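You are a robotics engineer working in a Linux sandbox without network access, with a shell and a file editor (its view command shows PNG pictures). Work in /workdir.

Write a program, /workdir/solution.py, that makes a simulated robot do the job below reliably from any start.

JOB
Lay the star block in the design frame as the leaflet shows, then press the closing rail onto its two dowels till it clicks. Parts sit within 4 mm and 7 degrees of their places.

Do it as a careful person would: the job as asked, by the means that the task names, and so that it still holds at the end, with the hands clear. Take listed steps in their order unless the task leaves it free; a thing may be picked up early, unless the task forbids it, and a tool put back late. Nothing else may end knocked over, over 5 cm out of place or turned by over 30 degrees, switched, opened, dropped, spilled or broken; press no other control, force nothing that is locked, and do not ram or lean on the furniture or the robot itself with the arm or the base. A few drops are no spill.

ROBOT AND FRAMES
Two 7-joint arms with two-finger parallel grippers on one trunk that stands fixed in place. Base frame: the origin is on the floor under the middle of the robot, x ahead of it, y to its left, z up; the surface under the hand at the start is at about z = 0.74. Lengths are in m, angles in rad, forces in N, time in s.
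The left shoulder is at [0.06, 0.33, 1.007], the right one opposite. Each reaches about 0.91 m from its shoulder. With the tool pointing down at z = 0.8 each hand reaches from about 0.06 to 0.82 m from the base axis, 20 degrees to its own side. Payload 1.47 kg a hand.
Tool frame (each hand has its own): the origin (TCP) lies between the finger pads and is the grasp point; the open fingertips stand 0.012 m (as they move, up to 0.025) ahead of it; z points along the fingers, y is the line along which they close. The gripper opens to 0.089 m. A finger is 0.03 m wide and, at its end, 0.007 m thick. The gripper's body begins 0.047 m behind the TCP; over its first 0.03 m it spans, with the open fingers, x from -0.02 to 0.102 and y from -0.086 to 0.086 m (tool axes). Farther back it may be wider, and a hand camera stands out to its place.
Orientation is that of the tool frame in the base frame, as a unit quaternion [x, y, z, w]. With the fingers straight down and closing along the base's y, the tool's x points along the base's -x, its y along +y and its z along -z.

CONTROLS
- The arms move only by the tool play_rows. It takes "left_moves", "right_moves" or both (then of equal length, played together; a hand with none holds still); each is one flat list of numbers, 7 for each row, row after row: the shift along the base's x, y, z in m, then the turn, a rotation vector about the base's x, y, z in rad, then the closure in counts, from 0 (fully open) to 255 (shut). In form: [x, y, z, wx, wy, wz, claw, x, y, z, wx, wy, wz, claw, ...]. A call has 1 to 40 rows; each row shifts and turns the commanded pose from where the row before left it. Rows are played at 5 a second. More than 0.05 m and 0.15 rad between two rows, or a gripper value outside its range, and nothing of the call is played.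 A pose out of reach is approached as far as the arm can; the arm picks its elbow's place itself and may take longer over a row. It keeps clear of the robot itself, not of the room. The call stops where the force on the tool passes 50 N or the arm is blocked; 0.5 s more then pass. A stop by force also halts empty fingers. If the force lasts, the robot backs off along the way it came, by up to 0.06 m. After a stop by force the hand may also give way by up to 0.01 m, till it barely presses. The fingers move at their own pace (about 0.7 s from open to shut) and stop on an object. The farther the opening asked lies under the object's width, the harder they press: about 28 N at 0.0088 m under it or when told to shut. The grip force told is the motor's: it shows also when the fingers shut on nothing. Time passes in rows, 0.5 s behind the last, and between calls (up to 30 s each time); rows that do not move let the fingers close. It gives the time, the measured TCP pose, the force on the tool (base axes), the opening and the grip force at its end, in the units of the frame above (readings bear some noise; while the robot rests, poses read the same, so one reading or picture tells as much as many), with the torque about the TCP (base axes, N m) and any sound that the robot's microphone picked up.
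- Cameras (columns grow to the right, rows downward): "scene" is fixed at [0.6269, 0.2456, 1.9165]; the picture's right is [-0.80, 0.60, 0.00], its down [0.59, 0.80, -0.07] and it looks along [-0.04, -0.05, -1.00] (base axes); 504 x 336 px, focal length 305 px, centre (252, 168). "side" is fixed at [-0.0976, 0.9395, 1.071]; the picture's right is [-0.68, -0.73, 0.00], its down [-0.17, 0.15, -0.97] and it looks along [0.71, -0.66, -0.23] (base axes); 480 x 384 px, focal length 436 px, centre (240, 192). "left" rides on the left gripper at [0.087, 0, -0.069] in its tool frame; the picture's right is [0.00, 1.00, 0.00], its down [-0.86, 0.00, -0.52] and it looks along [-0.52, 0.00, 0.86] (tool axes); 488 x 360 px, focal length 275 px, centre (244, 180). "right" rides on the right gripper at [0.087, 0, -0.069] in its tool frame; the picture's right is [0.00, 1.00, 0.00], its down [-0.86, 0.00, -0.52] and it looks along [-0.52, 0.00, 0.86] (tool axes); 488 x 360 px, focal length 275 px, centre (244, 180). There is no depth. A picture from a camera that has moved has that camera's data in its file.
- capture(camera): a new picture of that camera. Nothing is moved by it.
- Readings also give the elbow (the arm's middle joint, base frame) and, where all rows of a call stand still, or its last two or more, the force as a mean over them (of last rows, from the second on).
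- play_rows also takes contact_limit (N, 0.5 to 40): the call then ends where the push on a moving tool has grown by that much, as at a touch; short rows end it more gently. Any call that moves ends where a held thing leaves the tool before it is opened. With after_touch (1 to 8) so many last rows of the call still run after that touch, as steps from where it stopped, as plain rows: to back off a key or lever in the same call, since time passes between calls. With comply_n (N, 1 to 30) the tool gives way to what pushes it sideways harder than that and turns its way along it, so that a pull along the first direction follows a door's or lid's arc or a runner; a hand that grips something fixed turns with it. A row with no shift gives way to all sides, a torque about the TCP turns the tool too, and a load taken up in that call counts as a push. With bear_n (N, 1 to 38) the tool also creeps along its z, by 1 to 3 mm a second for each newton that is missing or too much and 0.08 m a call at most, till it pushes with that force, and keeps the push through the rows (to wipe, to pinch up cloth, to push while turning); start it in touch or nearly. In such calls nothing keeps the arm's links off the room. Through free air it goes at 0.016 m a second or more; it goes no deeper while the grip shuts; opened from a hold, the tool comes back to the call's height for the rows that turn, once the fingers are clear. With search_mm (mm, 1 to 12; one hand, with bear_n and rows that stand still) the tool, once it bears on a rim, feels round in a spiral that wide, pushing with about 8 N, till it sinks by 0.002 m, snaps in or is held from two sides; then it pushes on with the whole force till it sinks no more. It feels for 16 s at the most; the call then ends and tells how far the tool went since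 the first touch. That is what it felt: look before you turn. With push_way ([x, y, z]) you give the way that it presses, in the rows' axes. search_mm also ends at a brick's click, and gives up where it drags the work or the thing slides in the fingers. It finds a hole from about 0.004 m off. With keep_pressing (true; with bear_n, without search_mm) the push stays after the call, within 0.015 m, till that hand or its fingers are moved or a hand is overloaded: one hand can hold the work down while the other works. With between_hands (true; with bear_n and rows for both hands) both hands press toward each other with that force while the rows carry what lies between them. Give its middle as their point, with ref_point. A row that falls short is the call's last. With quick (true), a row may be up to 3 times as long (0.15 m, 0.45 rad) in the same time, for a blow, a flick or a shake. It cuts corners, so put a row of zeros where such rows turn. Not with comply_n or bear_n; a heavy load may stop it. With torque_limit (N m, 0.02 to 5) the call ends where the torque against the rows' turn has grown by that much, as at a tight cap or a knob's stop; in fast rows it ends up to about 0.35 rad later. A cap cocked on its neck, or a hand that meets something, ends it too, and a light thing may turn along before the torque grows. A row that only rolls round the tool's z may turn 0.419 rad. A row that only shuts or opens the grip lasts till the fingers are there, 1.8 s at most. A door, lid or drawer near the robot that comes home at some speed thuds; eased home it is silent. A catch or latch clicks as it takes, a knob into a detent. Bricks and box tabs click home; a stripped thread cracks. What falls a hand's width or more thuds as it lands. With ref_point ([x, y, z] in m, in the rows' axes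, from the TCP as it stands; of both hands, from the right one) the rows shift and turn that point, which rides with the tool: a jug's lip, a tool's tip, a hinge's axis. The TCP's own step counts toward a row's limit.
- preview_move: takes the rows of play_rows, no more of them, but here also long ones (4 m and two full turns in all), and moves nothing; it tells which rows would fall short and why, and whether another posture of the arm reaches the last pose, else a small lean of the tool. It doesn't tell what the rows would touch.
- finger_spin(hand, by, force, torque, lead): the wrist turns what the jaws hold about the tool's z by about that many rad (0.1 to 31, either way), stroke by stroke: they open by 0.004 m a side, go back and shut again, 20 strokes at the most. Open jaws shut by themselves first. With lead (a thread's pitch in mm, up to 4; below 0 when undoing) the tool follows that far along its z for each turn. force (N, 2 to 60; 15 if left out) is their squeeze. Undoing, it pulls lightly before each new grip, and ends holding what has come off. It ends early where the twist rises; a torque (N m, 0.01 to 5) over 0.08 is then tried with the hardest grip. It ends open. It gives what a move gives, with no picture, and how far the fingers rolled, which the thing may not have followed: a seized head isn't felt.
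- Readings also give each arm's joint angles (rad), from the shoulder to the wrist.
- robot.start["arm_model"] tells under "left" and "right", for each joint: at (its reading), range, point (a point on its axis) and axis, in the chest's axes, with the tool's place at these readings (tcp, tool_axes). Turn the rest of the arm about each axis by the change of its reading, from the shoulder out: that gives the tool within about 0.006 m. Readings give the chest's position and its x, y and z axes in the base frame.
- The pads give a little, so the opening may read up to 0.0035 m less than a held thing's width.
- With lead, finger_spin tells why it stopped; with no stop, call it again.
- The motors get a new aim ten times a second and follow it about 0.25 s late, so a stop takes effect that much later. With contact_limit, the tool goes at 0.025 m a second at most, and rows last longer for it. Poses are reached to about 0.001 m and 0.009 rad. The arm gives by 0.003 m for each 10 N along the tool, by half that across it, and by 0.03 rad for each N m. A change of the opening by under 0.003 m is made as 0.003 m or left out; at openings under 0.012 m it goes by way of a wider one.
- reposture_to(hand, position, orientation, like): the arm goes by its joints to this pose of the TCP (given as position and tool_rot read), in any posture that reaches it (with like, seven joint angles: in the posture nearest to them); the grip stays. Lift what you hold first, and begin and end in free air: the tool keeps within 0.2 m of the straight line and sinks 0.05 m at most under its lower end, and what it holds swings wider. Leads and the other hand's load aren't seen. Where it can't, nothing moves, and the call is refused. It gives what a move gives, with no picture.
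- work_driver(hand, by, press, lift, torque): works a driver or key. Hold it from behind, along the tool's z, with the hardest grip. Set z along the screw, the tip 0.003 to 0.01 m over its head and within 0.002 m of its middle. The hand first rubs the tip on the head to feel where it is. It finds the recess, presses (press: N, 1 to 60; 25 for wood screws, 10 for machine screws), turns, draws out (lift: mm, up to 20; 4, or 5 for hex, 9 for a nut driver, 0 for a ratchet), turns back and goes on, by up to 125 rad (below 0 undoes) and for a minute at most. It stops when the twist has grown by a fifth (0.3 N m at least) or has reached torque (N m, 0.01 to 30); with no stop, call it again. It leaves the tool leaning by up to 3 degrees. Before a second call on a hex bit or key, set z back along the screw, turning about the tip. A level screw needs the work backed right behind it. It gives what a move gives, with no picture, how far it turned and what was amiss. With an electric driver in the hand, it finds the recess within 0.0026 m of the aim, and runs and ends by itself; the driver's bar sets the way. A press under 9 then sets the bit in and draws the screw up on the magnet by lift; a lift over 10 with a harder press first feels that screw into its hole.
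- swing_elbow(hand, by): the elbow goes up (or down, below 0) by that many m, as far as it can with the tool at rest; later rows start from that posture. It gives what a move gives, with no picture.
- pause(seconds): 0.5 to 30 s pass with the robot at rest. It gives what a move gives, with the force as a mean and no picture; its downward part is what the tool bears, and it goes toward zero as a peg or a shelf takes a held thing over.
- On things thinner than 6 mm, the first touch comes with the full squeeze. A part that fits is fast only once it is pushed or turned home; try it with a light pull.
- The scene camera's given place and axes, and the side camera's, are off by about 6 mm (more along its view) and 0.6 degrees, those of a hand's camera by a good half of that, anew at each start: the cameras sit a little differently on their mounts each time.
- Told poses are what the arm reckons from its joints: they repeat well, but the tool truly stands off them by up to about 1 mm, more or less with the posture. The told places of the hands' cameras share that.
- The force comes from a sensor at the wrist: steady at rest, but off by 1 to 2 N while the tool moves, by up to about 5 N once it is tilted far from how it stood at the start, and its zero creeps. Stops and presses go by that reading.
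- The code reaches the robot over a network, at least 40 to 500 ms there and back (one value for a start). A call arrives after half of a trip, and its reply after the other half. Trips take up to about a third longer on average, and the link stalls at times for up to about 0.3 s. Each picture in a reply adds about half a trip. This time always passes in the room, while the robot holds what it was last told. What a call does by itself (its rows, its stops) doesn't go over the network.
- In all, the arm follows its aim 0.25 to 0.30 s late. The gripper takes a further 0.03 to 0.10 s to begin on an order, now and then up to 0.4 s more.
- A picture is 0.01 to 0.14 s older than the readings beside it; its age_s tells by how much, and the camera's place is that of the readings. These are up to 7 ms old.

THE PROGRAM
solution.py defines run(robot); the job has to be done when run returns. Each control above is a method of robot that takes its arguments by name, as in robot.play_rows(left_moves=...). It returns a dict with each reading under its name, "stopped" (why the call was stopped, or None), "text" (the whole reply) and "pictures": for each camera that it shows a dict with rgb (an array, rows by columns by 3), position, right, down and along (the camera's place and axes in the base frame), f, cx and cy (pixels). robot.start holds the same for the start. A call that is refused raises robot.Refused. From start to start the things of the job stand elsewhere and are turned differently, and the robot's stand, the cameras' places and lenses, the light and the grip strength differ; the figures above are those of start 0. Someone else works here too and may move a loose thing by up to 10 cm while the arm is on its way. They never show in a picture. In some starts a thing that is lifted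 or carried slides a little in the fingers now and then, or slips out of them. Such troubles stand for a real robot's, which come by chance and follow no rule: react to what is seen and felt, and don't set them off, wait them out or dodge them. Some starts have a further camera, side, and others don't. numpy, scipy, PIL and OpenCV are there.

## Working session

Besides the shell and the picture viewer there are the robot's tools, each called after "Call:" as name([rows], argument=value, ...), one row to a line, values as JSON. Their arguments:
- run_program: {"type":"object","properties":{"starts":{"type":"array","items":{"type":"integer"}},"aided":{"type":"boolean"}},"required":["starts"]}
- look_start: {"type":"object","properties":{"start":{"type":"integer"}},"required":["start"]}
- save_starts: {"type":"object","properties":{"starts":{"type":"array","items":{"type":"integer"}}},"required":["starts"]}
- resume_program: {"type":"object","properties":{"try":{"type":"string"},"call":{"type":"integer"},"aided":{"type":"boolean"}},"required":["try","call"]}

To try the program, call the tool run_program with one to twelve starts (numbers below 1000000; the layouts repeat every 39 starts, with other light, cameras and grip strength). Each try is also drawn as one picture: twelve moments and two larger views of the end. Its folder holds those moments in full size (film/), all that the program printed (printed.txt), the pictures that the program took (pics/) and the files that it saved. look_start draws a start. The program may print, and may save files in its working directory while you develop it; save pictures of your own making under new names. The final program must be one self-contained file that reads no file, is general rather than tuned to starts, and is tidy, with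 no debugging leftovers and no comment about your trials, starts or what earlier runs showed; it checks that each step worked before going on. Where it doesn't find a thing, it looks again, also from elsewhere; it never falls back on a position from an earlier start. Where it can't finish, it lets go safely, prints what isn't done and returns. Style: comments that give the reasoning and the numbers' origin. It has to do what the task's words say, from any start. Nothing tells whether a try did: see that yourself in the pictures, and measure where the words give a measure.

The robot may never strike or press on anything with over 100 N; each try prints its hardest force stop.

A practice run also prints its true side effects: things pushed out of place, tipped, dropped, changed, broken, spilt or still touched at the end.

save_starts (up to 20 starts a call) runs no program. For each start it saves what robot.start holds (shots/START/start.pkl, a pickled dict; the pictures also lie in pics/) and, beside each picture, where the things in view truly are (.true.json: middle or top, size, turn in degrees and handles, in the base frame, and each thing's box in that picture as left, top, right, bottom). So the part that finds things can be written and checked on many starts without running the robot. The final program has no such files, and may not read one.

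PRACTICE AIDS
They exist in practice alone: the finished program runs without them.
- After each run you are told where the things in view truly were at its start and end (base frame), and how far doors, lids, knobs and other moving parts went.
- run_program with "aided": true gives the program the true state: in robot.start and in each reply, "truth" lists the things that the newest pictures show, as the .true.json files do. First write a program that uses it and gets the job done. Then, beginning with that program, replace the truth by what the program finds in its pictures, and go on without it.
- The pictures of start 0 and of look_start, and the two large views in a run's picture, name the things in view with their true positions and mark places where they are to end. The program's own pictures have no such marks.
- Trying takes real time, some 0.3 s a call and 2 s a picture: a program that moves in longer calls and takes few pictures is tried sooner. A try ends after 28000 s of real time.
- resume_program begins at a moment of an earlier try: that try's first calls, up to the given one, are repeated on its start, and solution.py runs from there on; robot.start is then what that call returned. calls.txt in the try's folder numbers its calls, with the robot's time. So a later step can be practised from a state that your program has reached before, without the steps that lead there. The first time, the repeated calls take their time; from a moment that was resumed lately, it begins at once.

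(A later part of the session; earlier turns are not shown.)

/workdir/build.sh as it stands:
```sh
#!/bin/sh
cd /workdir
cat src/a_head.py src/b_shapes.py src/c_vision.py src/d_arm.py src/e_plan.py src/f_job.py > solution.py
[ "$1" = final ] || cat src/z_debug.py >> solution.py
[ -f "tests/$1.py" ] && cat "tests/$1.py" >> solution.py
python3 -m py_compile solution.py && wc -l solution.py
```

Call:
run_program(starts=[49,99,100,101], aided=true)

```text
start 49: the program ran to its end; ended at 1200 s after 574 calls; force stops 0; side effects: none; picture: runs/034_start49/film.png
truly, at the start (base frame, m): design frame middle [0.535, 0.073, 0.755], turned -88.0 degrees; yellow square patch middle [0.586, 0.355, 0.759], turned -87.0 degrees; blue square patch middle [0.516, 0.504, 0.757], turned 68.0 degrees; red triangle patch middle [0.494, -0.152, 0.759], turned -83.0 degrees; white triangle patch middle [0.332, -0.123, 0.752], turned 16.0 degrees; blue square patch middle [0.27, 0.239, 0.751], turned 36.0 degrees; red triangle patch middle [0.585, -0.23, 0.759], turned 8.0 degrees; white triangle patch middle [0.512, -0.32, 0.759], turned 97.0 degrees; blue square patch middle [0.633, 0.545, 0.751], turned 15.0 degrees; red triangle patch middle [0.592, -0.31, 0.759], turned -87.0 degrees; white triangle patch middle [0.579, -0.144, 0.759], turned -177.0 degrees; blue square patch middle [0.586, 0.272, 0.759], turned -92.0 degrees; red triangle patch middle [0.702, -0.271, 0.759], turned 116.0 degrees; white triangle patch middle [0.659, -0.137, 0.759], turned -82.0 degrees; closing rail middle [0.676, 0.355, 0.756], turned -90.0 degrees; star block triangle parts board middle [0.586, -0.228, 0.744], turned -85.0 degrees
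truly, at the end (base frame, m): design frame middle [0.525, 0.072, 0.755], turned -85.0 degrees; yellow square patch middle [0.527, 0.071, 0.77], turned -85.0 degrees; blue square patch middle [0.595, 0.014, 0.77], turned 5.0 degrees; red triangle patch middle [0.531, 0.01, 0.771], turned -85.0 degrees; white triangle patch middle [0.462, 0.065, 0.771], turned 5.0 degrees; blue square patch middle [0.468, 0.003, 0.77], turned 95.0 degrees; red triangle patch middle [0.463, 0.069, 0.771], turned -175.0 degrees; white triangle patch middle [0.534, 0.008, 0.771], turned 95.0 degrees; blue square patch middle [0.459, 0.131, 0.77], turned 5.0 degrees; red triangle patch middle [0.589, 0.076, 0.771], turned 4.0 degrees; white triangle patch middle [0.59, 0.079, 0.771], turned -175.0 degrees; blue square patch middle [0.583, 0.141, 0.77], turned -85.0 degrees; red triangle patch middle [0.523, 0.132, 0.771], turned 95.0 degrees; white triangle patch middle [0.522, 0.135, 0.771], turned -85.0 degrees; closing rail middle [0.419, 0.063, 0.767], turned 95.0 degrees; doll quilt middle [0.591, -0.482, 0.759], its own corners [[0.567, -0.524, 0.741], [0.502, -0.471, 0.741], [0.723, -0.482, 0.741], [0.675, -0.597, 0.741]], 26% lying open
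Looking again: injected drop.
Looking again: no blue part is to be seen within reach.
Looking again: injected drop.
Looking again: injected drop.
Looking again: injected drop.
Looking again: the fingers missed the rail part.
Done: the star block is laid and the rail has clicked home.
t 1199.5 views 192

start 99: the program ran to its end; ended at 2013 s after 786 calls; force stops 0; side effects: none; picture: runs/034_start99/film.png
truly, at the start (base frame, m): design frame middle [0.571, 0.077, 0.755], turned -87.0 degrees; yellow square patch middle [0.575, 0.385, 0.759], turned -76.0 degrees; blue square patch middle [0.443, 0.413, 0.759], turned -170.0 degrees; red triangle patch middle [0.409, -0.124, 0.757], turned -122.0 degrees; white triangle patch middle [0.483, -0.228, 0.759], turned -92.0 degrees; blue square patch middle [0.466, 0.315, 0.759], turned 6.0 degrees; red triangle patch middle [0.566, -0.23, 0.759], turned 4.0 degrees; white triangle patch middle [0.471, -0.355, 0.759], turned -66.0 degrees; blue square patch middle [0.581, 0.497, 0.759], turned -128.0 degrees; red triangle patch middle [0.6, -0.357, 0.76], turned 72.0 degrees; white triangle patch middle [0.567, -0.144, 0.759], turned 179.0 degrees; blue square patch middle [0.575, 0.288, 0.759], turned -20.0 degrees; red triangle patch middle [0.725, -0.275, 0.752], turned -62.0 degrees; white triangle patch middle [0.689, -0.163, 0.762], turned 131.0 degrees; closing rail middle [0.697, 0.415, 0.756], turned 91.0 degrees; star block triangle parts board middle [0.567, -0.229, 0.744], turned -89.0 degrees
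truly, at the end (base frame, m): design frame middle [0.571, 0.077, 0.755], turned -87.0 degrees; yellow square patch middle [0.572, 0.077, 0.771], turned -87.0 degrees; blue square patch middle [0.506, 0.138, 0.77], turned -177.0 degrees; red triangle patch middle [0.573, 0.014, 0.771], turned -87.0 degrees; white triangle patch middle [0.575, 0.011, 0.771], turned 93.0 degrees; blue square patch middle [0.638, 0.017, 0.77], turned 3.0 degrees; red triangle patch middle [0.634, 0.079, 0.771], turned 3.0 degrees; white triangle patch middle [0.567, 0.142, 0.771], turned -87.0 degrees; blue square patch middle [0.631, 0.145, 0.77], turned -177.0 degrees; red triangle patch middle [0.569, 0.14, 0.771], turned 93.0 degrees; white triangle patch middle [0.636, 0.083, 0.771], turned -178.0 degrees; blue square patch middle [0.512, 0.009, 0.77], turned 3.0 degrees; red triangle patch middle [0.51, 0.075, 0.771], turned -177.0 degrees; white triangle patch middle [0.508, 0.071, 0.771], turned 3.0 degrees; closing rail middle [0.465, 0.071, 0.767], turned -87.0 degrees; doll quilt middle [0.591, -0.482, 0.759], its own corners [[0.567, -0.524, 0.741], [0.502, -0.471, 0.741], [0.723, -0.482, 0.741], [0.675, -0.597, 0.741]], 26% lying open
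Looking again: injected drop.
Looking again: stopped in row 8 (right hand): the held thing left the tool; the commanded pose is now the measured one.
Looking again: injected drop.
Looking again: the right hand fell short of its aim.
Looking again: stopped in row 4 (left hand): the held thing left the tool; the commanded pose is now the measured one.
Looking again: injected drop.
Looking again: the fingers missed the rail part.
Looking again: the red part is not where it was.
Looking again: the fingers missed the rail part.
Looking again: stopped in row 2 (right hand): the held thing left the tool; the commanded pose is now the measured one.
Done: the star block is laid and the rail has clicked home.
t 2012.9 views 252

start 100: the program ran to its end; ended at 1108 s after 513 calls; force stops 0; side effects: none; picture: runs/034_start100/film.png
truly, at the start (base frame, m): design frame middle [0.608, 0.018, 0.755], turned -92.0 degrees; yellow square patch middle [0.636, 0.305, 0.759], turned -87.0 degrees; blue square patch middle [0.658, 0.515, 0.751], turned -98.0 degrees; red triangle patch middle [0.543, -0.184, 0.759], turned -89.0 degrees; white triangle patch middle [0.542, -0.267, 0.759], turned -94.0 degrees; blue square patch middle [0.509, 0.234, 0.759], turned -97.0 degrees; red triangle patch middle [0.625, -0.271, 0.759], turned 2.0 degrees; white triangle patch middle [0.459, -0.392, 0.756], turned -116.0 degrees; blue square patch middle [0.686, 0.201, 0.759], turned 110.0 degrees; red triangle patch middle [0.581, -0.41, 0.758], turned 94.0 degrees; white triangle patch middle [0.629, -0.185, 0.759], turned 177.0 degrees; blue square patch middle [0.591, 0.219, 0.759], turned 85.0 degrees; red triangle patch middle [0.83, -0.355,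 0.752], turned -11.0 degrees; white triangle patch middle [0.709, -0.187, 0.759], turned -88.0 degrees; closing rail middle [0.803, 0.308, 0.754], turned -7.0 degrees; doll quilt middle [0.641, -0.532, 0.759], its own corners [[0.617, -0.574, 0.741], [0.552, -0.521, 0.741], [0.773, -0.532, 0.741], [0.725, -0.647, 0.741]], 26% lying open
truly, at the end (base frame, m): design frame middle [0.608, 0.018, 0.755], turned -92.0 degrees; yellow square patch middle [0.609, 0.018, 0.77], turned -92.0 degrees; blue square patch middle [0.544, -0.045, 0.771], turned 178.0 degrees; red triangle patch middle [0.606, -0.045, 0.771], turned -92.0 degrees; white triangle patch middle [0.609, -0.048, 0.771], turned 89.0 degrees; blue square patch middle [0.547, 0.084, 0.77], turned -92.0 degrees; red triangle patch middle [0.671, 0.014, 0.771], turned -1.0 degrees; white triangle patch middle [0.543, 0.018, 0.771], turned -1.0 degrees; blue square patch middle [0.67, -0.049, 0.77], turned 88.0 degrees; red triangle patch middle [0.612, 0.08, 0.771], turned 88.0 degrees; white triangle patch middle [0.674, 0.017, 0.771], turned 178.0 degrees; blue square patch middle [0.673, 0.08, 0.77], turned 88.0 degrees; red triangle patch middle [0.546, 0.02, 0.771], turned 178.0 degrees; white triangle patch middle [0.611, 0.083, 0.771], turned -92.0 degrees; closing rail middle [0.502, 0.021, 0.767], turned -92.0 degrees; doll quilt middle [0.641, -0.531, 0.759], its own corners [[0.617, -0.574, 0.741], [0.552, -0.521, 0.741], [0.773, -0.532, 0.741], [0.725, -0.647, 0.741]], 26% lying open
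Looking again: injected drop.
Looking again: injected drop.
Looking again: injected drop.
Looking again: injected drop.
Done: the star block is laid and the rail has clicked home.
t 1107.8 views 160

start 101: the program ran to its end; ended at 816 s after 440 calls; force stops 0; side effects: none; picture: runs/034_start101/film.png
truly, at the start (base frame, m): design frame middle [0.605, 0.018, 0.755], turned -98.0 degrees; yellow square patch middle [0.586, 0.305, 0.759], turned -87.0 degrees; blue square patch middle [0.342, 0.284, 0.751], turned 0.0 degrees; red triangle patch middle [0.35, 0.027, 0.752], turned -68.0 degrees; white triangle patch middle [0.449, -0.213, 0.761], turned -36.0 degrees; blue square patch middle [0.359, 0.435, 0.751], turned 177.0 degrees; red triangle patch middle [0.572, -0.279, 0.759], turned 0.0 degrees; white triangle patch middle [0.488, -0.358, 0.759], turned 89.0 degrees; blue square patch middle [0.589, 0.425, 0.759], turned 86.0 degrees; red triangle patch middle [0.636, -0.415, 0.759], turned 6.0 degrees; white triangle patch middle [0.579, -0.193, 0.759], turned 175.0 degrees; blue square patch middle [0.433, 0.214, 0.757], turned -126.0 degrees; red triangle patch middle [0.813, -0.301, 0.752], turned -60.0 degrees; white triangle patch middle [0.659, -0.197, 0.759], turned -90.0 degrees; closing rail middle [0.768, 0.358, 0.748], turned 117.0 degrees; doll quilt middle [0.591, -0.532, 0.759], its own corners [[0.567, -0.574, 0.741], [0.502, -0.521, 0.741], [0.723, -0.532, 0.741], [0.675, -0.647, 0.741]], 26% lying open
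truly, at the end (base frame, m): design frame middle [0.605, 0.018, 0.755], turned -98.0 degrees; yellow square patch middle [0.606, 0.018, 0.77], turned -99.0 degrees; blue square patch middle [0.552, 0.09, 0.77], turned -7.0 degrees; red triangle patch middle [0.667, 0.008, 0.771], turned -9.0 degrees; white triangle patch middle [0.542, 0.025, 0.771], turned -8.0 degrees; blue square patch middle [0.534, -0.037, 0.77], turned -98.0 degrees; red triangle patch middle [0.595, -0.044, 0.771], turned -98.0 degrees; white triangle patch middle [0.597, -0.047, 0.771], turned 82.0 degrees; blue square patch middle [0.677, 0.073, 0.77], turned 82.0 degrees; red triangle patch middle [0.615, 0.08, 0.771], turned 82.0 degrees; white triangle patch middle [0.669, 0.01, 0.771], turned 171.0 degrees; blue square patch middle [0.66, -0.054, 0.77], turned 172.0 degrees; red triangle patch middle [0.545, 0.028, 0.771], turned 172.0 degrees; white triangle patch middle [0.613, 0.083, 0.771], turned -98.0 degrees; closing rail middle [0.5, 0.033, 0.767], turned 82.0 degrees; doll quilt middle [0.591, -0.532, 0.759], its own corners [[0.567, -0.574, 0.741], [0.502, -0.521, 0.741], [0.723, -0.532, 0.741], [0.675, -0.647, 0.741]], 26% lying open
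Looking again: injected drop.
Looking again: injected drop.
Looking again: injected drop.
Looking again: the right hand fell short of its aim.
Looking again: injected drop.
Done: the star block is laid and the rail has clicked home.
t 815.8 views 141
```

```bash
cd /workdir; ./build.sh final; tail -20 solution.py; grep -c "truth\|pickle\|open(" solution.py; ls runs/034_start101 | head -20; cp solution.py final_a.py
```

```text
1688 solution.py
                arm.park()

    def undone(self):
        parts = [f"{STEPS[step][0]} part (step {step + 1} of {len(STEPS)}) not laid" for step in self.missing()]
        return parts + ([] if self.clicked() else ["rail not clicked home"])


def run(robot):
    job = Job(robot)
    for _ in range(30):
        try:
            job.work()
            outcome = "Done: the star block is laid and the rail has clicked home."
            break
        except job.troubles as why:
            print(f"Looking again: {why}.")
    else:
        outcome = f"Not done: {'; '.join(job.undone()) or 'the finished block could not be checked'}."
    job.let_go()
    print(outcome)
0
calls.txt
film
film.png
log.txt
pics
printed.txt
solution.py
views.pkl
```

Call:
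run_program(starts=[1170,1171,1172,1173,1174,1175,1176,1177,1178,1179,1180,1181])

```text
start 1170: the program ran to its end; ended at 524 s after 331 calls; force stops 0; side effects: none; picture: runs/035_start1170/film.png
truly, at the start (base frame, m): design frame middle [0.597, 0.21, 0.755], turned -92.0 degrees; yellow square patch middle [0.639, 0.514, 0.759], turned -86.0 degrees; blue square patch middle [0.453, 0.424, 0.751], turned -15.0 degrees; red triangle patch middle [0.428, 0.02, 0.752], turned 134.0 degrees; white triangle patch middle [0.558, -0.087, 0.759], turned -94.0 degrees; blue square patch middle [0.639, 0.612, 0.759], turned 90.0 degrees; red triangle patch middle [0.641, -0.091, 0.759], turned 2.0 degrees; white triangle patch middle [0.484, -0.231, 0.751], turned 126.0 degrees; blue square patch middle [0.347, 0.485, 0.751], turned 122.0 degrees; red triangle patch middle [0.64, -0.171, 0.759], turned -93.0 degrees; white triangle patch middle [0.645, -0.005, 0.759], turned 177.0 degrees; blue square patch middle [0.661, 0.412, 0.759], turned 43.0 degrees; red triangle patch middle [0.77, -0.17, 0.76], turned -153.0 degrees; white triangle patch middle [0.746, -0.018, 0.759], turned 139.0 degrees; closing rail middle [0.84, 0.54, 0.748], turned 111.0 degrees; star block triangle parts board middle [0.642, -0.09, 0.744], turned -91.0 degrees
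truly, at the end (base frame, m): design frame middle [0.597, 0.21, 0.755], turned -92.0 degrees; yellow square patch middle [0.598, 0.21, 0.77], turned -92.0 degrees; blue square patch middle [0.538, 0.276, 0.771], turned -2.0 degrees; red triangle patch middle [0.601, 0.272, 0.771], turned 88.0 degrees; white triangle patch middle [0.599, 0.275, 0.771], turned -92.0 degrees; blue square patch middle [0.663, 0.271, 0.77], turned 88.0 degrees; red triangle patch middle [0.66, 0.206, 0.771], turned -2.0 degrees; white triangle patch middle [0.596, 0.145, 0.771], turned 89.0 degrees; blue square patch middle [0.532, 0.148, 0.771], turned 178.0 degrees; red triangle patch middle [0.593, 0.147, 0.771], turned -92.0 degrees; white triangle patch middle [0.662, 0.209, 0.771], turned 178.0 degrees; blue square patch middle [0.658, 0.143, 0.771], turned -2.0 degrees; red triangle patch middle [0.536, 0.214, 0.771], turned 178.0 degrees; white triangle patch middle [0.533, 0.211, 0.771], turned -2.0 degrees; closing rail middle [0.491, 0.214, 0.767], turned -92.0 degrees; star block square parts board middle [0.639, 0.514, 0.744], turned -89.0 degrees
Looking again: the red part has moved.
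Done: the star block is laid and the rail has clicked home.

start 1171: the program ran to its end; ended at 511 s after 304 calls; force stops 0; side effects: none; picture: runs/035_start1171/film.png
truly, at the start (base frame, m): design frame middle [0.572, 0.166, 0.755], turned -91.0 degrees; yellow square patch middle [0.586, 0.463, 0.759], turned -88.0 degrees; blue square patch middle [0.338, 0.187, 0.751], turned 124.0 degrees; red triangle patch middle [0.373, 0.069, 0.752], turned 171.0 degrees; white triangle patch middle [0.503, -0.111, 0.759], turned -93.0 degrees; blue square patch middle [0.539, 0.361, 0.759], turned -171.0 degrees; red triangle patch middle [0.586, -0.114, 0.759], turned 3.0 degrees; white triangle patch middle [0.298, -0.103, 0.752], turned -123.0 degrees; blue square patch middle [0.613, 0.644, 0.751], turned 101.0 degrees; red triangle patch middle [0.644, -0.23, 0.759], turned -14.0 degrees; white triangle patch middle [0.589, -0.028, 0.759], turned 178.0 degrees; blue square patch middle [0.708, 0.352, 0.759], turned 77.0 degrees; red triangle patch middle [0.782, -0.096, 0.752], turned -106.0 degrees; white triangle patch middle [0.669, -0.028, 0.759], turned -87.0 degrees; closing rail middle [0.74, 0.496, 0.754], turned -133.0 degrees; doll quilt middle [0.591, -0.382, 0.759], its own corners [[0.567, -0.424, 0.741], [0.502, -0.371, 0.741], [0.723, -0.382, 0.741], [0.675, -0.497, 0.741]], 26% lying open
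truly, at the end (base frame, m): design frame middle [0.572, 0.166, 0.755], turned -91.0 degrees; yellow square patch middle [0.573, 0.165, 0.77], turned -91.0 degrees; blue square patch middle [0.508, 0.103, 0.771], turned 89.0 degrees; red triangle patch middle [0.574, 0.229, 0.771], turned 89.0 degrees; white triangle patch middle [0.573, 0.231, 0.771], turned -91.0 degrees; blue square patch middle [0.636, 0.229, 0.771], turned 179.0 degrees; red triangle patch middle [0.635, 0.164, 0.771], turned -1.0 degrees; white triangle patch middle [0.573, 0.101, 0.771], turned 89.0 degrees; blue square patch middle [0.635, 0.101, 0.771], turned 89.0 degrees; red triangle patch middle [0.571, 0.103, 0.771], turned -91.0 degrees; white triangle patch middle [0.637, 0.166, 0.771], turned 179.0 degrees; blue square patch middle [0.51, 0.23, 0.771], turned -1.0 degrees; red triangle patch middle [0.512, 0.168, 0.771], turned 180.0 degrees; white triangle patch middle [0.508, 0.164, 0.771], turned -1.0 degrees; closing rail middle [0.466, 0.167, 0.767], turned 89.0 degrees; star block square parts board middle [0.586, 0.463, 0.744], turned -91.0 degrees
Done: the star block is laid and the rail has clicked home.

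start 1172: the program ran to its end; ended at 593 s after 325 calls; force stops 0; side effects: none; picture: runs/035_start1172/film.png
truly, at the start (base frame, m): design frame middle [0.607, 0.019, 0.755], turned -90.0 degrees; yellow square patch middle [0.563, 0.306, 0.759], turned -89.0 degrees; blue square patch middle [0.429, 0.365, 0.758], turned -126.0 degrees; red triangle patch middle [0.489, -0.173, 0.759], turned -90.0 degrees; white triangle patch middle [0.416, -0.321, 0.757], turned -102.0 degrees; blue square patch middle [0.587, 0.424, 0.759], turned -40.0 degrees; red triangle patch middle [0.569, -0.262, 0.759], turned 1.0 degrees; white triangle patch middle [0.378, -0.421, 0.752], turned 172.0 degrees; blue square patch middle [0.408, 0.462, 0.751], turned 171.0 degrees; red triangle patch middle [0.566, -0.342, 0.759], turned -94.0 degrees; white triangle patch middle [0.574, -0.176, 0.759], turned 176.0 degrees; blue square patch middle [0.61, 0.215, 0.759], turned 116.0 degrees; red triangle patch middle [0.786, -0.288, 0.752], turned 111.0 degrees; white triangle patch middle [0.684, -0.173, 0.759], turned 128.0 degrees; closing rail middle [0.724, 0.306, 0.748], turned -90.0 degrees; doll quilt middle [0.591, -0.532, 0.759], its own corners [[0.567, -0.574, 0.741], [0.502, -0.521, 0.741], [0.723, -0.532, 0.741], [0.675, -0.647, 0.741]], 26% lying open
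truly, at the end (base frame, m): design frame middle [0.607, 0.019, 0.755], turned -90.0 degrees; yellow square patch middle [0.608, 0.019, 0.771], turned -90.0 degrees; blue square patch middle [0.545, -0.046, 0.771], turned -180.0 degrees; red triangle patch middle [0.546, 0.02, 0.771], turned -179.0 degrees; white triangle patch middle [0.543, 0.017, 0.771], turned 0.0 degrees; blue square patch middle [0.671, -0.045, 0.77], turned -89.0 degrees; red triangle patch middle [0.669, 0.018, 0.771], turned 0.0 degrees; white triangle patch middle [0.609, -0.047, 0.771], turned 90.0 degrees; blue square patch middle [0.545, 0.082, 0.771], turned 90.0 degrees; red triangle patch middle [0.607, -0.044, 0.771], turned -90.0 degrees; white triangle patch middle [0.607, 0.083, 0.771], turned -90.0 degrees; blue square patch middle [0.671, 0.083, 0.77], turned 91.0 degrees; red triangle patch middle [0.61, 0.081, 0.771], turned 90.0 degrees; white triangle patch middle [0.673, 0.022, 0.771], turned -179.0 degrees; closing rail middle [0.501, 0.019, 0.767], turned -90.0 degrees; doll quilt middle [0.591, -0.532, 0.759], its own corners [[0.567, -0.574, 0.741], [0.502, -0.521, 0.741], [0.723, -0.532, 0.741], [0.675, -0.647, 0.741]], 26% lying open
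Looking again: the red part has moved.
Looking again: stopped in row 3 (left hand): the held thing left the tool; the commanded pose is now the measured one.
Done: the star block is laid and the rail has clicked home.

start 1173: the program ran to its end; ended at 571 s after 302 calls; force stops 0; side effects: none; picture: runs/035_start1173/film.png
truly, at the start (base frame, m): design frame middle [0.642, 0.069, 0.755], turned -92.0 degrees; yellow square patch middle [0.647, 0.362, 0.759], turned -96.0 degrees; blue square patch middle [0.512, 0.467, 0.757], turned 6.0 degrees; red triangle patch middle [0.369, 0.015, 0.752], turned 151.0 degrees; white triangle patch middle [0.386, -0.115, 0.752], turned 144.0 degrees; blue square patch middle [0.798, 0.412, 0.758], turned 122.0 degrees; red triangle patch middle [0.635, -0.216, 0.759], turned 3.0 degrees; white triangle patch middle [0.555, -0.299, 0.759], turned 92.0 degrees; blue square patch middle [0.698, 0.454, 0.759], turned 102.0 degrees; red triangle patch middle [0.635, -0.296, 0.759], turned -92.0 degrees; white triangle patch middle [0.637, -0.13, 0.759], turned 178.0 degrees; blue square patch middle [0.353, 0.246, 0.751], turned 174.0 degrees; red triangle patch middle [0.91, -0.239, 0.752], turned -122.0 degrees; white triangle patch middle [0.718, -0.13, 0.759], turned -87.0 degrees; closing rail middle [0.604, 0.479, 0.756], turned -100.0 degrees; star block triangle parts board middle [0.636, -0.215, 0.744], turned -90.0 degrees
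truly, at the end (base frame, m): design frame middle [0.642, 0.069, 0.755], turned -92.0 degrees; yellow square patch middle [0.643, 0.069, 0.771], turned -92.0 degrees; blue square patch middle [0.582, 0.135, 0.771], turned -92.0 degrees; red triangle patch middle [0.646, 0.131, 0.771], turned 88.0 degrees; white triangle patch middle [0.707, 0.068, 0.771], turned 179.0 degrees; blue square patch middle [0.578, 0.006, 0.77], turned 88.0 degrees; red triangle patch middle [0.639, 0.006, 0.771], turned -92.0 degrees; white triangle patch middle [0.641, 0.004, 0.771], turned 88.0 degrees; blue square patch middle [0.708, 0.131, 0.77], turned 88.0 degrees; red triangle patch middle [0.705, 0.064, 0.771], turned -1.0 degrees; white triangle patch middle [0.579, 0.069, 0.771], turned -1.0 degrees; blue square patch middle [0.704, 0.002, 0.77], turned 179.0 degrees; red triangle patch middle [0.581, 0.072, 0.771], turned 178.0 degrees; white triangle patch middle [0.644, 0.134, 0.771], turned -92.0 degrees; closing rail middle [0.536, 0.072, 0.767], turned 88.0 degrees; doll quilt middle [0.641, -0.482, 0.759], its own corners [[0.617, -0.524, 0.741], [0.552, -0.471, 0.741], [0.773, -0.482, 0.741], [0.725, -0.597, 0.741]], 26% lying open
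Done: the star block is laid and the rail has clicked home.

start 1174: the program ran to its end; ended at 584 s after 305 calls; force stops 0; side effects: none; picture: runs/035_start1174/film.png
truly, at the start (base frame, m): design frame middle [0.577, 0.152, 0.755], turned -90.0 degrees; yellow square patch middle [0.595, 0.444, 0.759], turned -86.0 degrees; blue square patch middle [0.403, 0.548, 0.751], turned -171.0 degrees; red triangle patch middle [0.353, 0.172, 0.752], turned -54.0 degrees; white triangle patch middle [0.295, -0.094, 0.752], turned -117.0 degrees; blue square patch middle [0.345, 0.418, 0.751], turned 52.0 degrees; red triangle patch middle [0.585, -0.116, 0.759], turned 3.0 degrees; white triangle patch middle [0.384, -0.207, 0.752], turned 94.0 degrees; blue square patch middle [0.475, 0.647, 0.751], turned 39.0 degrees; red triangle patch middle [0.621, -0.24, 0.761], turned 62.0 degrees; white triangle patch middle [0.587, -0.03, 0.759], turned 178.0 degrees; blue square patch middle [0.62, 0.66, 0.751], turned -70.0 degrees; red triangle patch middle [0.806, -0.164, 0.752], turned 21.0 degrees; white triangle patch middle [0.668, -0.03, 0.759], turned -87.0 degrees; closing rail middle [0.697, 0.424, 0.756], turned -94.0 degrees; star block triangle parts board middle [0.586, -0.115, 0.744], turned -90.0 degrees
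truly, at the end (base frame, m): design frame middle [0.577, 0.152, 0.755], turned -90.0 degrees; yellow square patch middle [0.577, 0.153, 0.771], turned -90.0 degrees; blue square patch middle [0.514, 0.215, 0.771], turned -180.0 degrees; red triangle patch middle [0.577, 0.089, 0.771], turned -90.0 degrees; white triangle patch middle [0.575, 0.218, 0.771], turned -90.0 degrees; blue square patch middle [0.515, 0.088, 0.77], turned 0.0 degrees; red triangle patch middle [0.639, 0.151, 0.771], turned 0.0 degrees; white triangle patch middle [0.641, 0.153, 0.771], turned 180.0 degrees; blue square patch middle [0.64, 0.217, 0.771], turned 0.0 degrees; red triangle patch middle [0.578, 0.214, 0.771], turned 90.0 degrees; white triangle patch middle [0.579, 0.087, 0.771], turned 90.0 degrees; blue square patch middle [0.64, 0.089, 0.77], turned -90.0 degrees; red triangle patch middle [0.515, 0.153, 0.771], turned -179.0 degrees; white triangle patch middle [0.513, 0.149, 0.771], turned 0.0 degrees; closing rail middle [0.471, 0.152, 0.767], turned 90.0 degrees; star block square parts board middle [0.595, 0.444, 0.744], turned -89.0 degrees
Done: the star block is laid and the rail has clicked home.

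start 1175: the program ran to its end; ended at 630 s after 320 calls; force stops 0; side effects: none; picture: runs/035_start1175/film.png
truly, at the start (base frame, m): design frame middle [0.626, 0.055, 0.755], turned -93.0 degrees; yellow square patch middle [0.636, 0.355, 0.759], turned -87.0 degrees; blue square patch middle [0.521, 0.439, 0.759], turned 137.0 degrees; red triangle patch middle [0.562, -0.14, 0.759], turned -86.0 degrees; white triangle patch middle [0.565, -0.223, 0.759], turned -91.0 degrees; blue square patch middle [0.458, 0.238, 0.751], turned 152.0 degrees; red triangle patch middle [0.648, -0.223, 0.759], turned 5.0 degrees; white triangle patch middle [0.53, -0.324, 0.759], turned -129.0 degrees; blue square patch middle [0.544, 0.542, 0.751], turned -71.0 degrees; red triangle patch middle [0.431, -0.1, 0.752], turned -89.0 degrees; white triangle patch middle [0.648, -0.137, 0.759], turned 180.0 degrees; blue square patch middle [0.562, 0.243, 0.759], turned -29.0 degrees; red triangle patch middle [0.744, -0.269, 0.759], turned 74.0 degrees; white triangle patch middle [0.728, -0.135, 0.759], turned -85.0 degrees; closing rail middle [0.791, 0.328, 0.748], turned 84.0 degrees; star block square parts board middle [0.636, 0.355, 0.744], turned -90.0 degrees
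truly, at the end (base frame, m): design frame middle [0.626, 0.055, 0.755], turned -93.0 degrees; yellow square patch middle [0.626, 0.055, 0.77], turned -93.0 degrees; blue square patch middle [0.693, 0.115, 0.77], turned 87.0 degrees; red triangle patch middle [0.622, -0.008, 0.771], turned -93.0 degrees; white triangle patch middle [0.629, 0.12, 0.771], turned -94.0 degrees; blue square patch middle [0.56, -0.005, 0.77], turned 86.0 degrees; red triangle patch middle [0.565, 0.06, 0.771], turned 177.0 degrees; white triangle patch middle [0.624, -0.01, 0.771], turned 88.0 degrees; blue square patch middle [0.686, -0.013, 0.77], turned -93.0 degrees; red triangle patch middle [0.688, 0.05, 0.771], turned -4.0 degrees; white triangle patch middle [0.691, 0.052, 0.771], turned 176.0 degrees; blue square patch middle [0.567, 0.123, 0.771], turned -3.0 degrees; red triangle patch middle [0.632, 0.118, 0.771], turned 87.0 degrees; white triangle patch middle [0.562, 0.056, 0.771], turned -4.0 degrees; closing rail middle [0.52, 0.061, 0.767], turned -93.0 degrees; doll quilt middle [0.641, -0.482, 0.759], its own corners [[0.617, -0.524, 0.741], [0.552, -0.471, 0.741], [0.773, -0.482, 0.741], [0.725, -0.597, 0.741]], 26% lying open
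Done: the star block is laid and the rail has clicked home.

start 1176: the program ran to its end; ended at 583 s after 323 calls; force stops 0; side effects: none; picture: runs/035_start1176/film.png
truly, at the start (base frame, m): design frame middle [0.581, 0.032, 0.755], turned -95.0 degrees; yellow square patch middle [0.572, 0.327, 0.759], turned -85.0 degrees; blue square patch middle [0.456, 0.261, 0.759], turned 158.0 degrees; red triangle patch middle [0.485, -0.172, 0.759], turned -83.0 degrees; white triangle patch middle [0.492, -0.255, 0.759], turned -88.0 degrees; blue square patch middle [0.574, 0.432, 0.759], turned 23.0 degrees; red triangle patch middle [0.574, -0.251, 0.759], turned 8.0 degrees; white triangle patch middle [0.451, -0.376, 0.759], turned -87.0 degrees; blue square patch middle [0.788, 0.354, 0.751], turned -172.0 degrees; red triangle patch middle [0.534, -0.403, 0.756], turned -175.0 degrees; white triangle patch middle [0.57, -0.165, 0.759], turned -177.0 degrees; blue square patch middle [0.567, 0.233, 0.759], turned -163.0 degrees; red triangle patch middle [0.678, -0.278, 0.759], turned 106.0 degrees; white triangle patch middle [0.65, -0.159, 0.759], turned -82.0 degrees; closing rail middle [0.666, 0.366, 0.756], turned 85.0 degrees; doll quilt middle [0.591, -0.532, 0.759], its own corners [[0.567, -0.574, 0.741], [0.502, -0.521, 0.741], [0.723, -0.532, 0.741], [0.675, -0.647, 0.741]], 26% lying open
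truly, at the end (base frame, m): design frame middle [0.581, 0.032, 0.755], turned -95.0 degrees; yellow square patch middle [0.582, 0.031, 0.77], turned -96.0 degrees; blue square patch middle [0.638, -0.038, 0.771], turned 175.0 degrees; red triangle patch middle [0.643, 0.024, 0.771], turned -6.0 degrees; white triangle patch middle [0.577, -0.034, 0.771], turned 85.0 degrees; blue square patch middle [0.525, 0.101, 0.771], turned -6.0 degrees; red triangle patch middle [0.574, -0.031, 0.771], turned -95.0 degrees; white triangle patch middle [0.517, 0.035, 0.771], turned -6.0 degrees; blue square patch middle [0.512, -0.026, 0.77], turned 175.0 degrees; red triangle patch middle [0.521, 0.038, 0.771], turned 175.0 degrees; white triangle patch middle [0.646, 0.027, 0.771], turned 175.0 degrees; blue square patch middle [0.65, 0.089, 0.77], turned 174.0 degrees; red triangle patch middle [0.589, 0.094, 0.771], turned 85.0 degrees; white triangle patch middle [0.587, 0.096, 0.771], turned -95.0 degrees; closing rail middle [0.476, 0.042, 0.767], turned -95.0 degrees; doll quilt middle [0.591, -0.532, 0.759], its own corners [[0.567, -0.574, 0.741], [0.502, -0.521, 0.741], [0.723, -0.532, 0.741], [0.675, -0.647, 0.741]], 26% lying open
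Looking again: the white part has moved.
Done: the star block is laid and the rail has clicked home.

start 1177: the program ran to its end; ended at 616 s after 339 calls; force stops 0; side effects: none; picture: runs/035_start1177/film.png
truly, at the start (base frame, m): design frame middle [0.585, 0.016, 0.755], turned -95.0 degrees; yellow square patch middle [0.556, 0.321, 0.759], turned -77.0 degrees; blue square patch middle [0.475, 0.248, 0.759], turned -106.0 degrees; red triangle patch middle [0.414, -0.246, 0.752], turned -58.0 degrees; white triangle patch middle [0.526, -0.273, 0.759], turned -96.0 degrees; blue square patch middle [0.384, -0.054, 0.751], turned -13.0 degrees; red triangle patch middle [0.608, -0.28, 0.759], turned 0.0 degrees; white triangle patch middle [0.454, -0.423, 0.757], turned -99.0 degrees; blue square patch middle [0.429, 0.414, 0.759], turned -18.0 degrees; red triangle patch middle [0.605, -0.36, 0.759], turned -95.0 degrees; white triangle patch middle [0.615, -0.194, 0.759], turned 175.0 degrees; blue square patch middle [0.569, 0.24, 0.759], turned -82.0 degrees; red triangle patch middle [0.709, -0.377, 0.759], turned -158.0 degrees; white triangle patch middle [0.7, -0.2, 0.759], turned 145.0 degrees; closing rail middle [0.642, 0.375, 0.756], turned 81.0 degrees; doll quilt middle [0.591, -0.532, 0.759], its own corners [[0.567, -0.574, 0.741], [0.502, -0.521, 0.741], [0.723, -0.532, 0.741], [0.675, -0.647, 0.741]], 26% lying open
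truly, at the end (base frame, m): design frame middle [0.585, 0.016, 0.755], turned -95.0 degrees; yellow square patch middle [0.587, 0.015, 0.77], turned -94.0 degrees; blue square patch middle [0.529, 0.085, 0.771], turned -95.0 degrees; red triangle patch middle [0.58, -0.046, 0.771], turned -95.0 degrees; white triangle patch middle [0.521, 0.019, 0.771], turned -5.0 degrees; blue square patch middle [0.643, -0.054, 0.771], turned -5.0 degrees; red triangle patch middle [0.593, 0.077, 0.771], turned 85.0 degrees; white triangle patch middle [0.582, -0.05, 0.771], turned 85.0 degrees; blue square patch middle [0.518, -0.044, 0.771], turned -95.0 degrees; red triangle patch middle [0.648, 0.009, 0.771], turned -5.0 degrees; white triangle patch middle [0.59, 0.079, 0.771], turned -95.0 degrees; blue square patch middle [0.654, 0.074, 0.77], turned -95.0 degrees; red triangle patch middle [0.526, 0.022, 0.771], turned 176.0 degrees; white triangle patch middle [0.65, 0.011, 0.771], turned 175.0 degrees; closing rail middle [0.48, 0.024, 0.767], turned -95.0 degrees; doll quilt middle [0.591, -0.532, 0.759], its own corners [[0.567, -0.574, 0.741], [0.502, -0.521, 0.741], [0.723, -0.532, 0.741], [0.675, -0.647, 0.741]], 26% lying open
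Looking again: the white part has moved.
Looking again: the rail does not go onto its dowels.
Done: the star block is laid and the rail has clicked home.

start 1178: the program ran to its end; ended at 778 s after 380 calls; force stops 0; side effects: none; picture: runs/035_start1178/film.png
truly, at the start (base frame, m): design frame middle [0.576, 0.121, 0.755], turned -92.0 degrees; yellow square patch middle [0.586, 0.405, 0.759], turned -87.0 degrees; blue square patch middle [0.503, 0.488, 0.759], turned -93.0 degrees; red triangle patch middle [0.355, 0.021, 0.752], turned -53.0 degrees; white triangle patch middle [0.521, -0.073, 0.759], turned 10.0 degrees; blue square patch middle [0.588, 0.309, 0.759], turned -18.0 degrees; red triangle patch middle [0.599, -0.182, 0.759], turned 2.0 degrees; white triangle patch middle [0.39, -0.361, 0.752], turned -106.0 degrees; blue square patch middle [0.586, 0.525, 0.759], turned -180.0 degrees; red triangle patch middle [0.697, -0.307, 0.759], turned -138.0 degrees; white triangle patch middle [0.603, -0.096, 0.759], turned 177.0 degrees; blue square patch middle [0.369, 0.385, 0.751], turned 142.0 degrees; red triangle patch middle [0.685, -0.183, 0.759], turned 87.0 degrees; white triangle patch middle [0.683, -0.097, 0.759], turned -88.0 degrees; closing rail middle [0.723, 0.432, 0.754], turned -82.0 degrees; star block triangle parts board middle [0.6, -0.18, 0.744], turned -91.0 degrees
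truly, at the end (base frame, m): design frame middle [0.576, 0.121, 0.755], turned -92.0 degrees; yellow square patch middle [0.577, 0.12, 0.771], turned -92.0 degrees; blue square patch middle [0.516, 0.187, 0.771], turned -92.0 degrees; red triangle patch middle [0.515, 0.124, 0.771], turned 179.0 degrees; white triangle patch middle [0.577, 0.186, 0.771], turned -92.0 degrees; blue square patch middle [0.642, 0.182, 0.771], turned -2.0 degrees; red triangle patch middle [0.573, 0.058, 0.771], turned -92.0 degrees; white triangle patch middle [0.576, 0.055, 0.771], turned 88.0 degrees; blue square patch middle [0.637, 0.054, 0.771], turned 178.0 degrees; red triangle patch middle [0.639, 0.117, 0.771], turned -2.0 degrees; white triangle patch middle [0.641, 0.119, 0.771], turned 178.0 degrees; blue square patch middle [0.511, 0.059, 0.771], turned 88.0 degrees; red triangle patch middle [0.58, 0.184, 0.771], turned 87.0 degrees; white triangle patch middle [0.512, 0.121, 0.771], turned -2.0 degrees; closing rail middle [0.47, 0.125, 0.767], turned 88.0 degrees; doll quilt middle [0.591, -0.432, 0.759], its own corners [[0.567, -0.474, 0.741], [0.502, -0.421, 0.741], [0.723, -0.432, 0.741], [0.675, -0.547, 0.741]], 26% lying open
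Looking again: no red part is to be seen within reach.
Looking again: no rail part is to be seen within reach.
Looking again: the rail part has moved.
Looking again: no rail part is to be seen within reach.
Done: the star block is laid and the rail has clicked home.

start 1179: the program ran to its end; ended at 596 s after 331 calls; force stops 0; side effects: none; picture: runs/035_start1179/film.png
truly, at the start (base frame, m): design frame middle [0.577, 0.01, 0.755], turned -87.0 degrees; yellow square patch middle [0.548, 0.329, 0.759], turned -91.0 degrees; blue square patch middle [0.427, 0.462, 0.759], turned -165.0 degrees; red triangle patch middle [0.378, -0.174, 0.752], turned -167.0 degrees; white triangle patch middle [0.431, -0.271, 0.756], turned 22.0 degrees; blue square patch middle [0.416, 0.325, 0.759], turned 143.0 degrees; red triangle patch middle [0.594, -0.265, 0.759], turned 3.0 degrees; white triangle patch middle [0.457, -0.377, 0.759], turned 93.0 degrees; blue square patch middle [0.488, 0.22, 0.759], turned 152.0 degrees; red triangle patch middle [0.594, -0.345, 0.759], turned -92.0 degrees; white triangle patch middle [0.597, -0.179, 0.759], turned 178.0 degrees; blue square patch middle [0.695, 0.399, 0.758], turned 78.0 degrees; red triangle patch middle [0.7, -0.364, 0.759], turned -157.0 degrees; white triangle patch middle [0.694, -0.202, 0.759], turned 166.0 degrees; closing rail middle [0.632, 0.418, 0.756], turned 85.0 degrees; star block square parts board middle [0.548, 0.329, 0.744], turned -94.0 degrees
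truly, at the end (base frame, m): design frame middle [0.577, 0.01, 0.755], turned -87.0 degrees; yellow square patch middle [0.578, 0.01, 0.771], turned -88.0 degrees; blue square patch middle [0.637, 0.077, 0.77], turned -177.0 degrees; red triangle patch middle [0.579, -0.053, 0.771], turned -88.0 degrees; white triangle patch middle [0.582, -0.056, 0.771], turned 93.0 degrees; blue square patch middle [0.517, -0.058, 0.771], turned 93.0 degrees; red triangle patch middle [0.576, 0.071, 0.771], turned 93.0 degrees; white triangle patch middle [0.513, 0.004, 0.771], turned 2.0 degrees; blue square patch middle [0.644, -0.051, 0.77], turned 92.0 degrees; red triangle patch middle [0.639, 0.011, 0.771], turned 2.0 degrees; white triangle patch middle [0.573, 0.074, 0.771], turned -87.0 degrees; blue square patch middle [0.511, 0.071, 0.771], turned 3.0 degrees; red triangle patch middle [0.516, 0.007, 0.771], turned -177.0 degrees; white triangle patch middle [0.641, 0.014, 0.771], turned -177.0 degrees; closing rail middle [0.471, 0.004, 0.767], turned -87.0 degrees; doll quilt middle [0.591, -0.532, 0.759], its own corners [[0.567, -0.574, 0.741], [0.502, -0.521, 0.741], [0.723, -0.532, 0.741], [0.675, -0.647, 0.741]], 26% lying open
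Looking again: the red part does not lie in its place.
Done: the star block is laid and the rail has clicked home.

start 1180: the program ran to its end; ended at 639 s after 327 calls; force stops 0; side effects: none; picture: runs/035_start1180/film.png
truly, at the start (base frame, m): design frame middle [0.535, 0.073, 0.755], turned -88.0 degrees; yellow square patch middle [0.586, 0.355, 0.759], turned -87.0 degrees; blue square patch middle [0.516, 0.504, 0.757], turned 68.0 degrees; red triangle patch middle [0.494, -0.152, 0.759], turned -83.0 degrees; white triangle patch middle [0.332, -0.123, 0.752], turned 16.0 degrees; blue square patch middle [0.27, 0.239, 0.751], turned 36.0 degrees; red triangle patch middle [0.585, -0.23, 0.759], turned 8.0 degrees; white triangle patch middle [0.512, -0.32, 0.759], turned 97.0 degrees; blue square patch middle [0.633, 0.545, 0.751], turned 15.0 degrees; red triangle patch middle [0.592, -0.31, 0.759], turned -87.0 degrees; white triangle patch middle [0.579, -0.144, 0.759], turned -177.0 degrees; blue square patch middle [0.586, 0.272, 0.759], turned -92.0 degrees; red triangle patch middle [0.702, -0.271, 0.759], turned 116.0 degrees; white triangle patch middle [0.659, -0.137, 0.759], turned -82.0 degrees; closing rail middle [0.676, 0.355, 0.756], turned -90.0 degrees; star block triangle parts board middle [0.586, -0.228, 0.744], turned -85.0 degrees
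truly, at the end (base frame, m): design frame middle [0.535, 0.073, 0.755], turned -88.0 degrees; yellow square patch middle [0.536, 0.073, 0.77], turned -88.0 degrees; blue square patch middle [0.601, 0.011, 0.771], turned 2.0 degrees; red triangle patch middle [0.598, 0.073, 0.771], turned 2.0 degrees; white triangle patch middle [0.533, 0.138, 0.771], turned -88.0 degrees; blue square patch middle [0.476, 0.006, 0.771], turned 2.0 degrees; red triangle patch middle [0.474, 0.071, 0.771], turned -178.0 degrees; white triangle patch middle [0.472, 0.069, 0.771], turned 1.0 degrees; blue square patch middle [0.472, 0.135, 0.771], turned 2.0 degrees; red triangle patch middle [0.537, 0.01, 0.771], turned -87.0 degrees; white triangle patch middle [0.6, 0.076, 0.771], turned -178.0 degrees; blue square patch middle [0.597, 0.139, 0.771], turned -89.0 degrees; red triangle patch middle [0.535, 0.135, 0.771], turned 92.0 degrees; white triangle patch middle [0.54, 0.007, 0.771], turned 92.0 degrees; closing rail middle [0.43, 0.069, 0.767], turned 92.0 degrees; doll quilt middle [0.591, -0.482, 0.759], its own corners [[0.567, -0.524, 0.741], [0.502, -0.471, 0.741], [0.723, -0.482, 0.741], [0.675, -0.597, 0.741]], 26% lying open
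Looking again: no blue part is to be seen within reach.
Done: the star block is laid and the rail has clicked home.

start 1181: the program ran to its end; ended at 619 s after 316 calls; force stops 0; side effects: none; picture: runs/035_start1181/film.png
truly, at the start (base frame, m): design frame middle [0.54, 0.011, 0.755], turned -92.0 degrees; yellow square patch middle [0.546, 0.308, 0.759], turned -83.0 degrees; blue square patch middle [0.435, 0.409, 0.759], turned 103.0 degrees; red triangle patch middle [0.493, -0.199, 0.759], turned -83.0 degrees; white triangle patch middle [0.5, -0.281, 0.759], turned -88.0 degrees; blue square patch middle [0.331, 0.132, 0.751], turned -121.0 degrees; red triangle patch middle [0.583, -0.278, 0.759], turned 8.0 degrees; white triangle patch middle [0.454, -0.391, 0.757], turned -63.0 degrees; blue square patch middle [0.586, 0.43, 0.759], turned -131.0 degrees; red triangle patch middle [0.589, -0.358, 0.759], turned -87.0 degrees; white triangle patch middle [0.579, -0.192, 0.759], turned -177.0 degrees; blue square patch middle [0.524, 0.2, 0.759], turned 158.0 degrees; red triangle patch middle [0.689, -0.323, 0.759], turned -24.0 degrees; white triangle patch middle [0.658, -0.185, 0.759], turned -82.0 degrees; closing rail middle [0.805, 0.373, 0.748], turned 77.0 degrees; star block triangle parts board middle [0.584, -0.276, 0.744], turned -85.0 degrees
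truly, at the end (base frame, m): design frame middle [0.54, 0.011, 0.755], turned -92.0 degrees; yellow square patch middle [0.54, 0.011, 0.771], turned 177.0 degrees; blue square patch middle [0.606, 0.073, 0.77], turned 88.0 degrees; red triangle patch middle [0.603, 0.007, 0.771], turned -3.0 degrees; white triangle patch middle [0.541, 0.077, 0.771], turned -92.0 degrees; blue square patch middle [0.475, -0.05, 0.771], turned 178.0 degrees; red triangle patch middle [0.545, 0.074, 0.771], turned 87.0 degrees; white triangle patch middle [0.476, 0.012, 0.771], turned -3.0 degrees; blue square patch middle [0.601, -0.055, 0.771], turned 178.0 degrees; red triangle patch middle [0.536, -0.051, 0.771], turned -92.0 degrees; white triangle patch middle [0.605, 0.009, 0.771], turned 177.0 degrees; blue square patch middle [0.48, 0.078, 0.771], turned 178.0 degrees; red triangle patch middle [0.479, 0.014, 0.771], turned 178.0 degrees; white triangle patch middle [0.539, -0.054, 0.771], turned 88.0 degrees; closing rail middle [0.434, 0.016, 0.767], turned 88.0 degrees; doll quilt middle [0.591, -0.532, 0.759], its own corners [[0.567, -0.574, 0.741], [0.502, -0.521, 0.741], [0.723, -0.532, 0.741], [0.675, -0.647, 0.741]], 26% lying open
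Looking again: the yellow part has moved.
Done: the star block is laid and the rail has clicked home.
```

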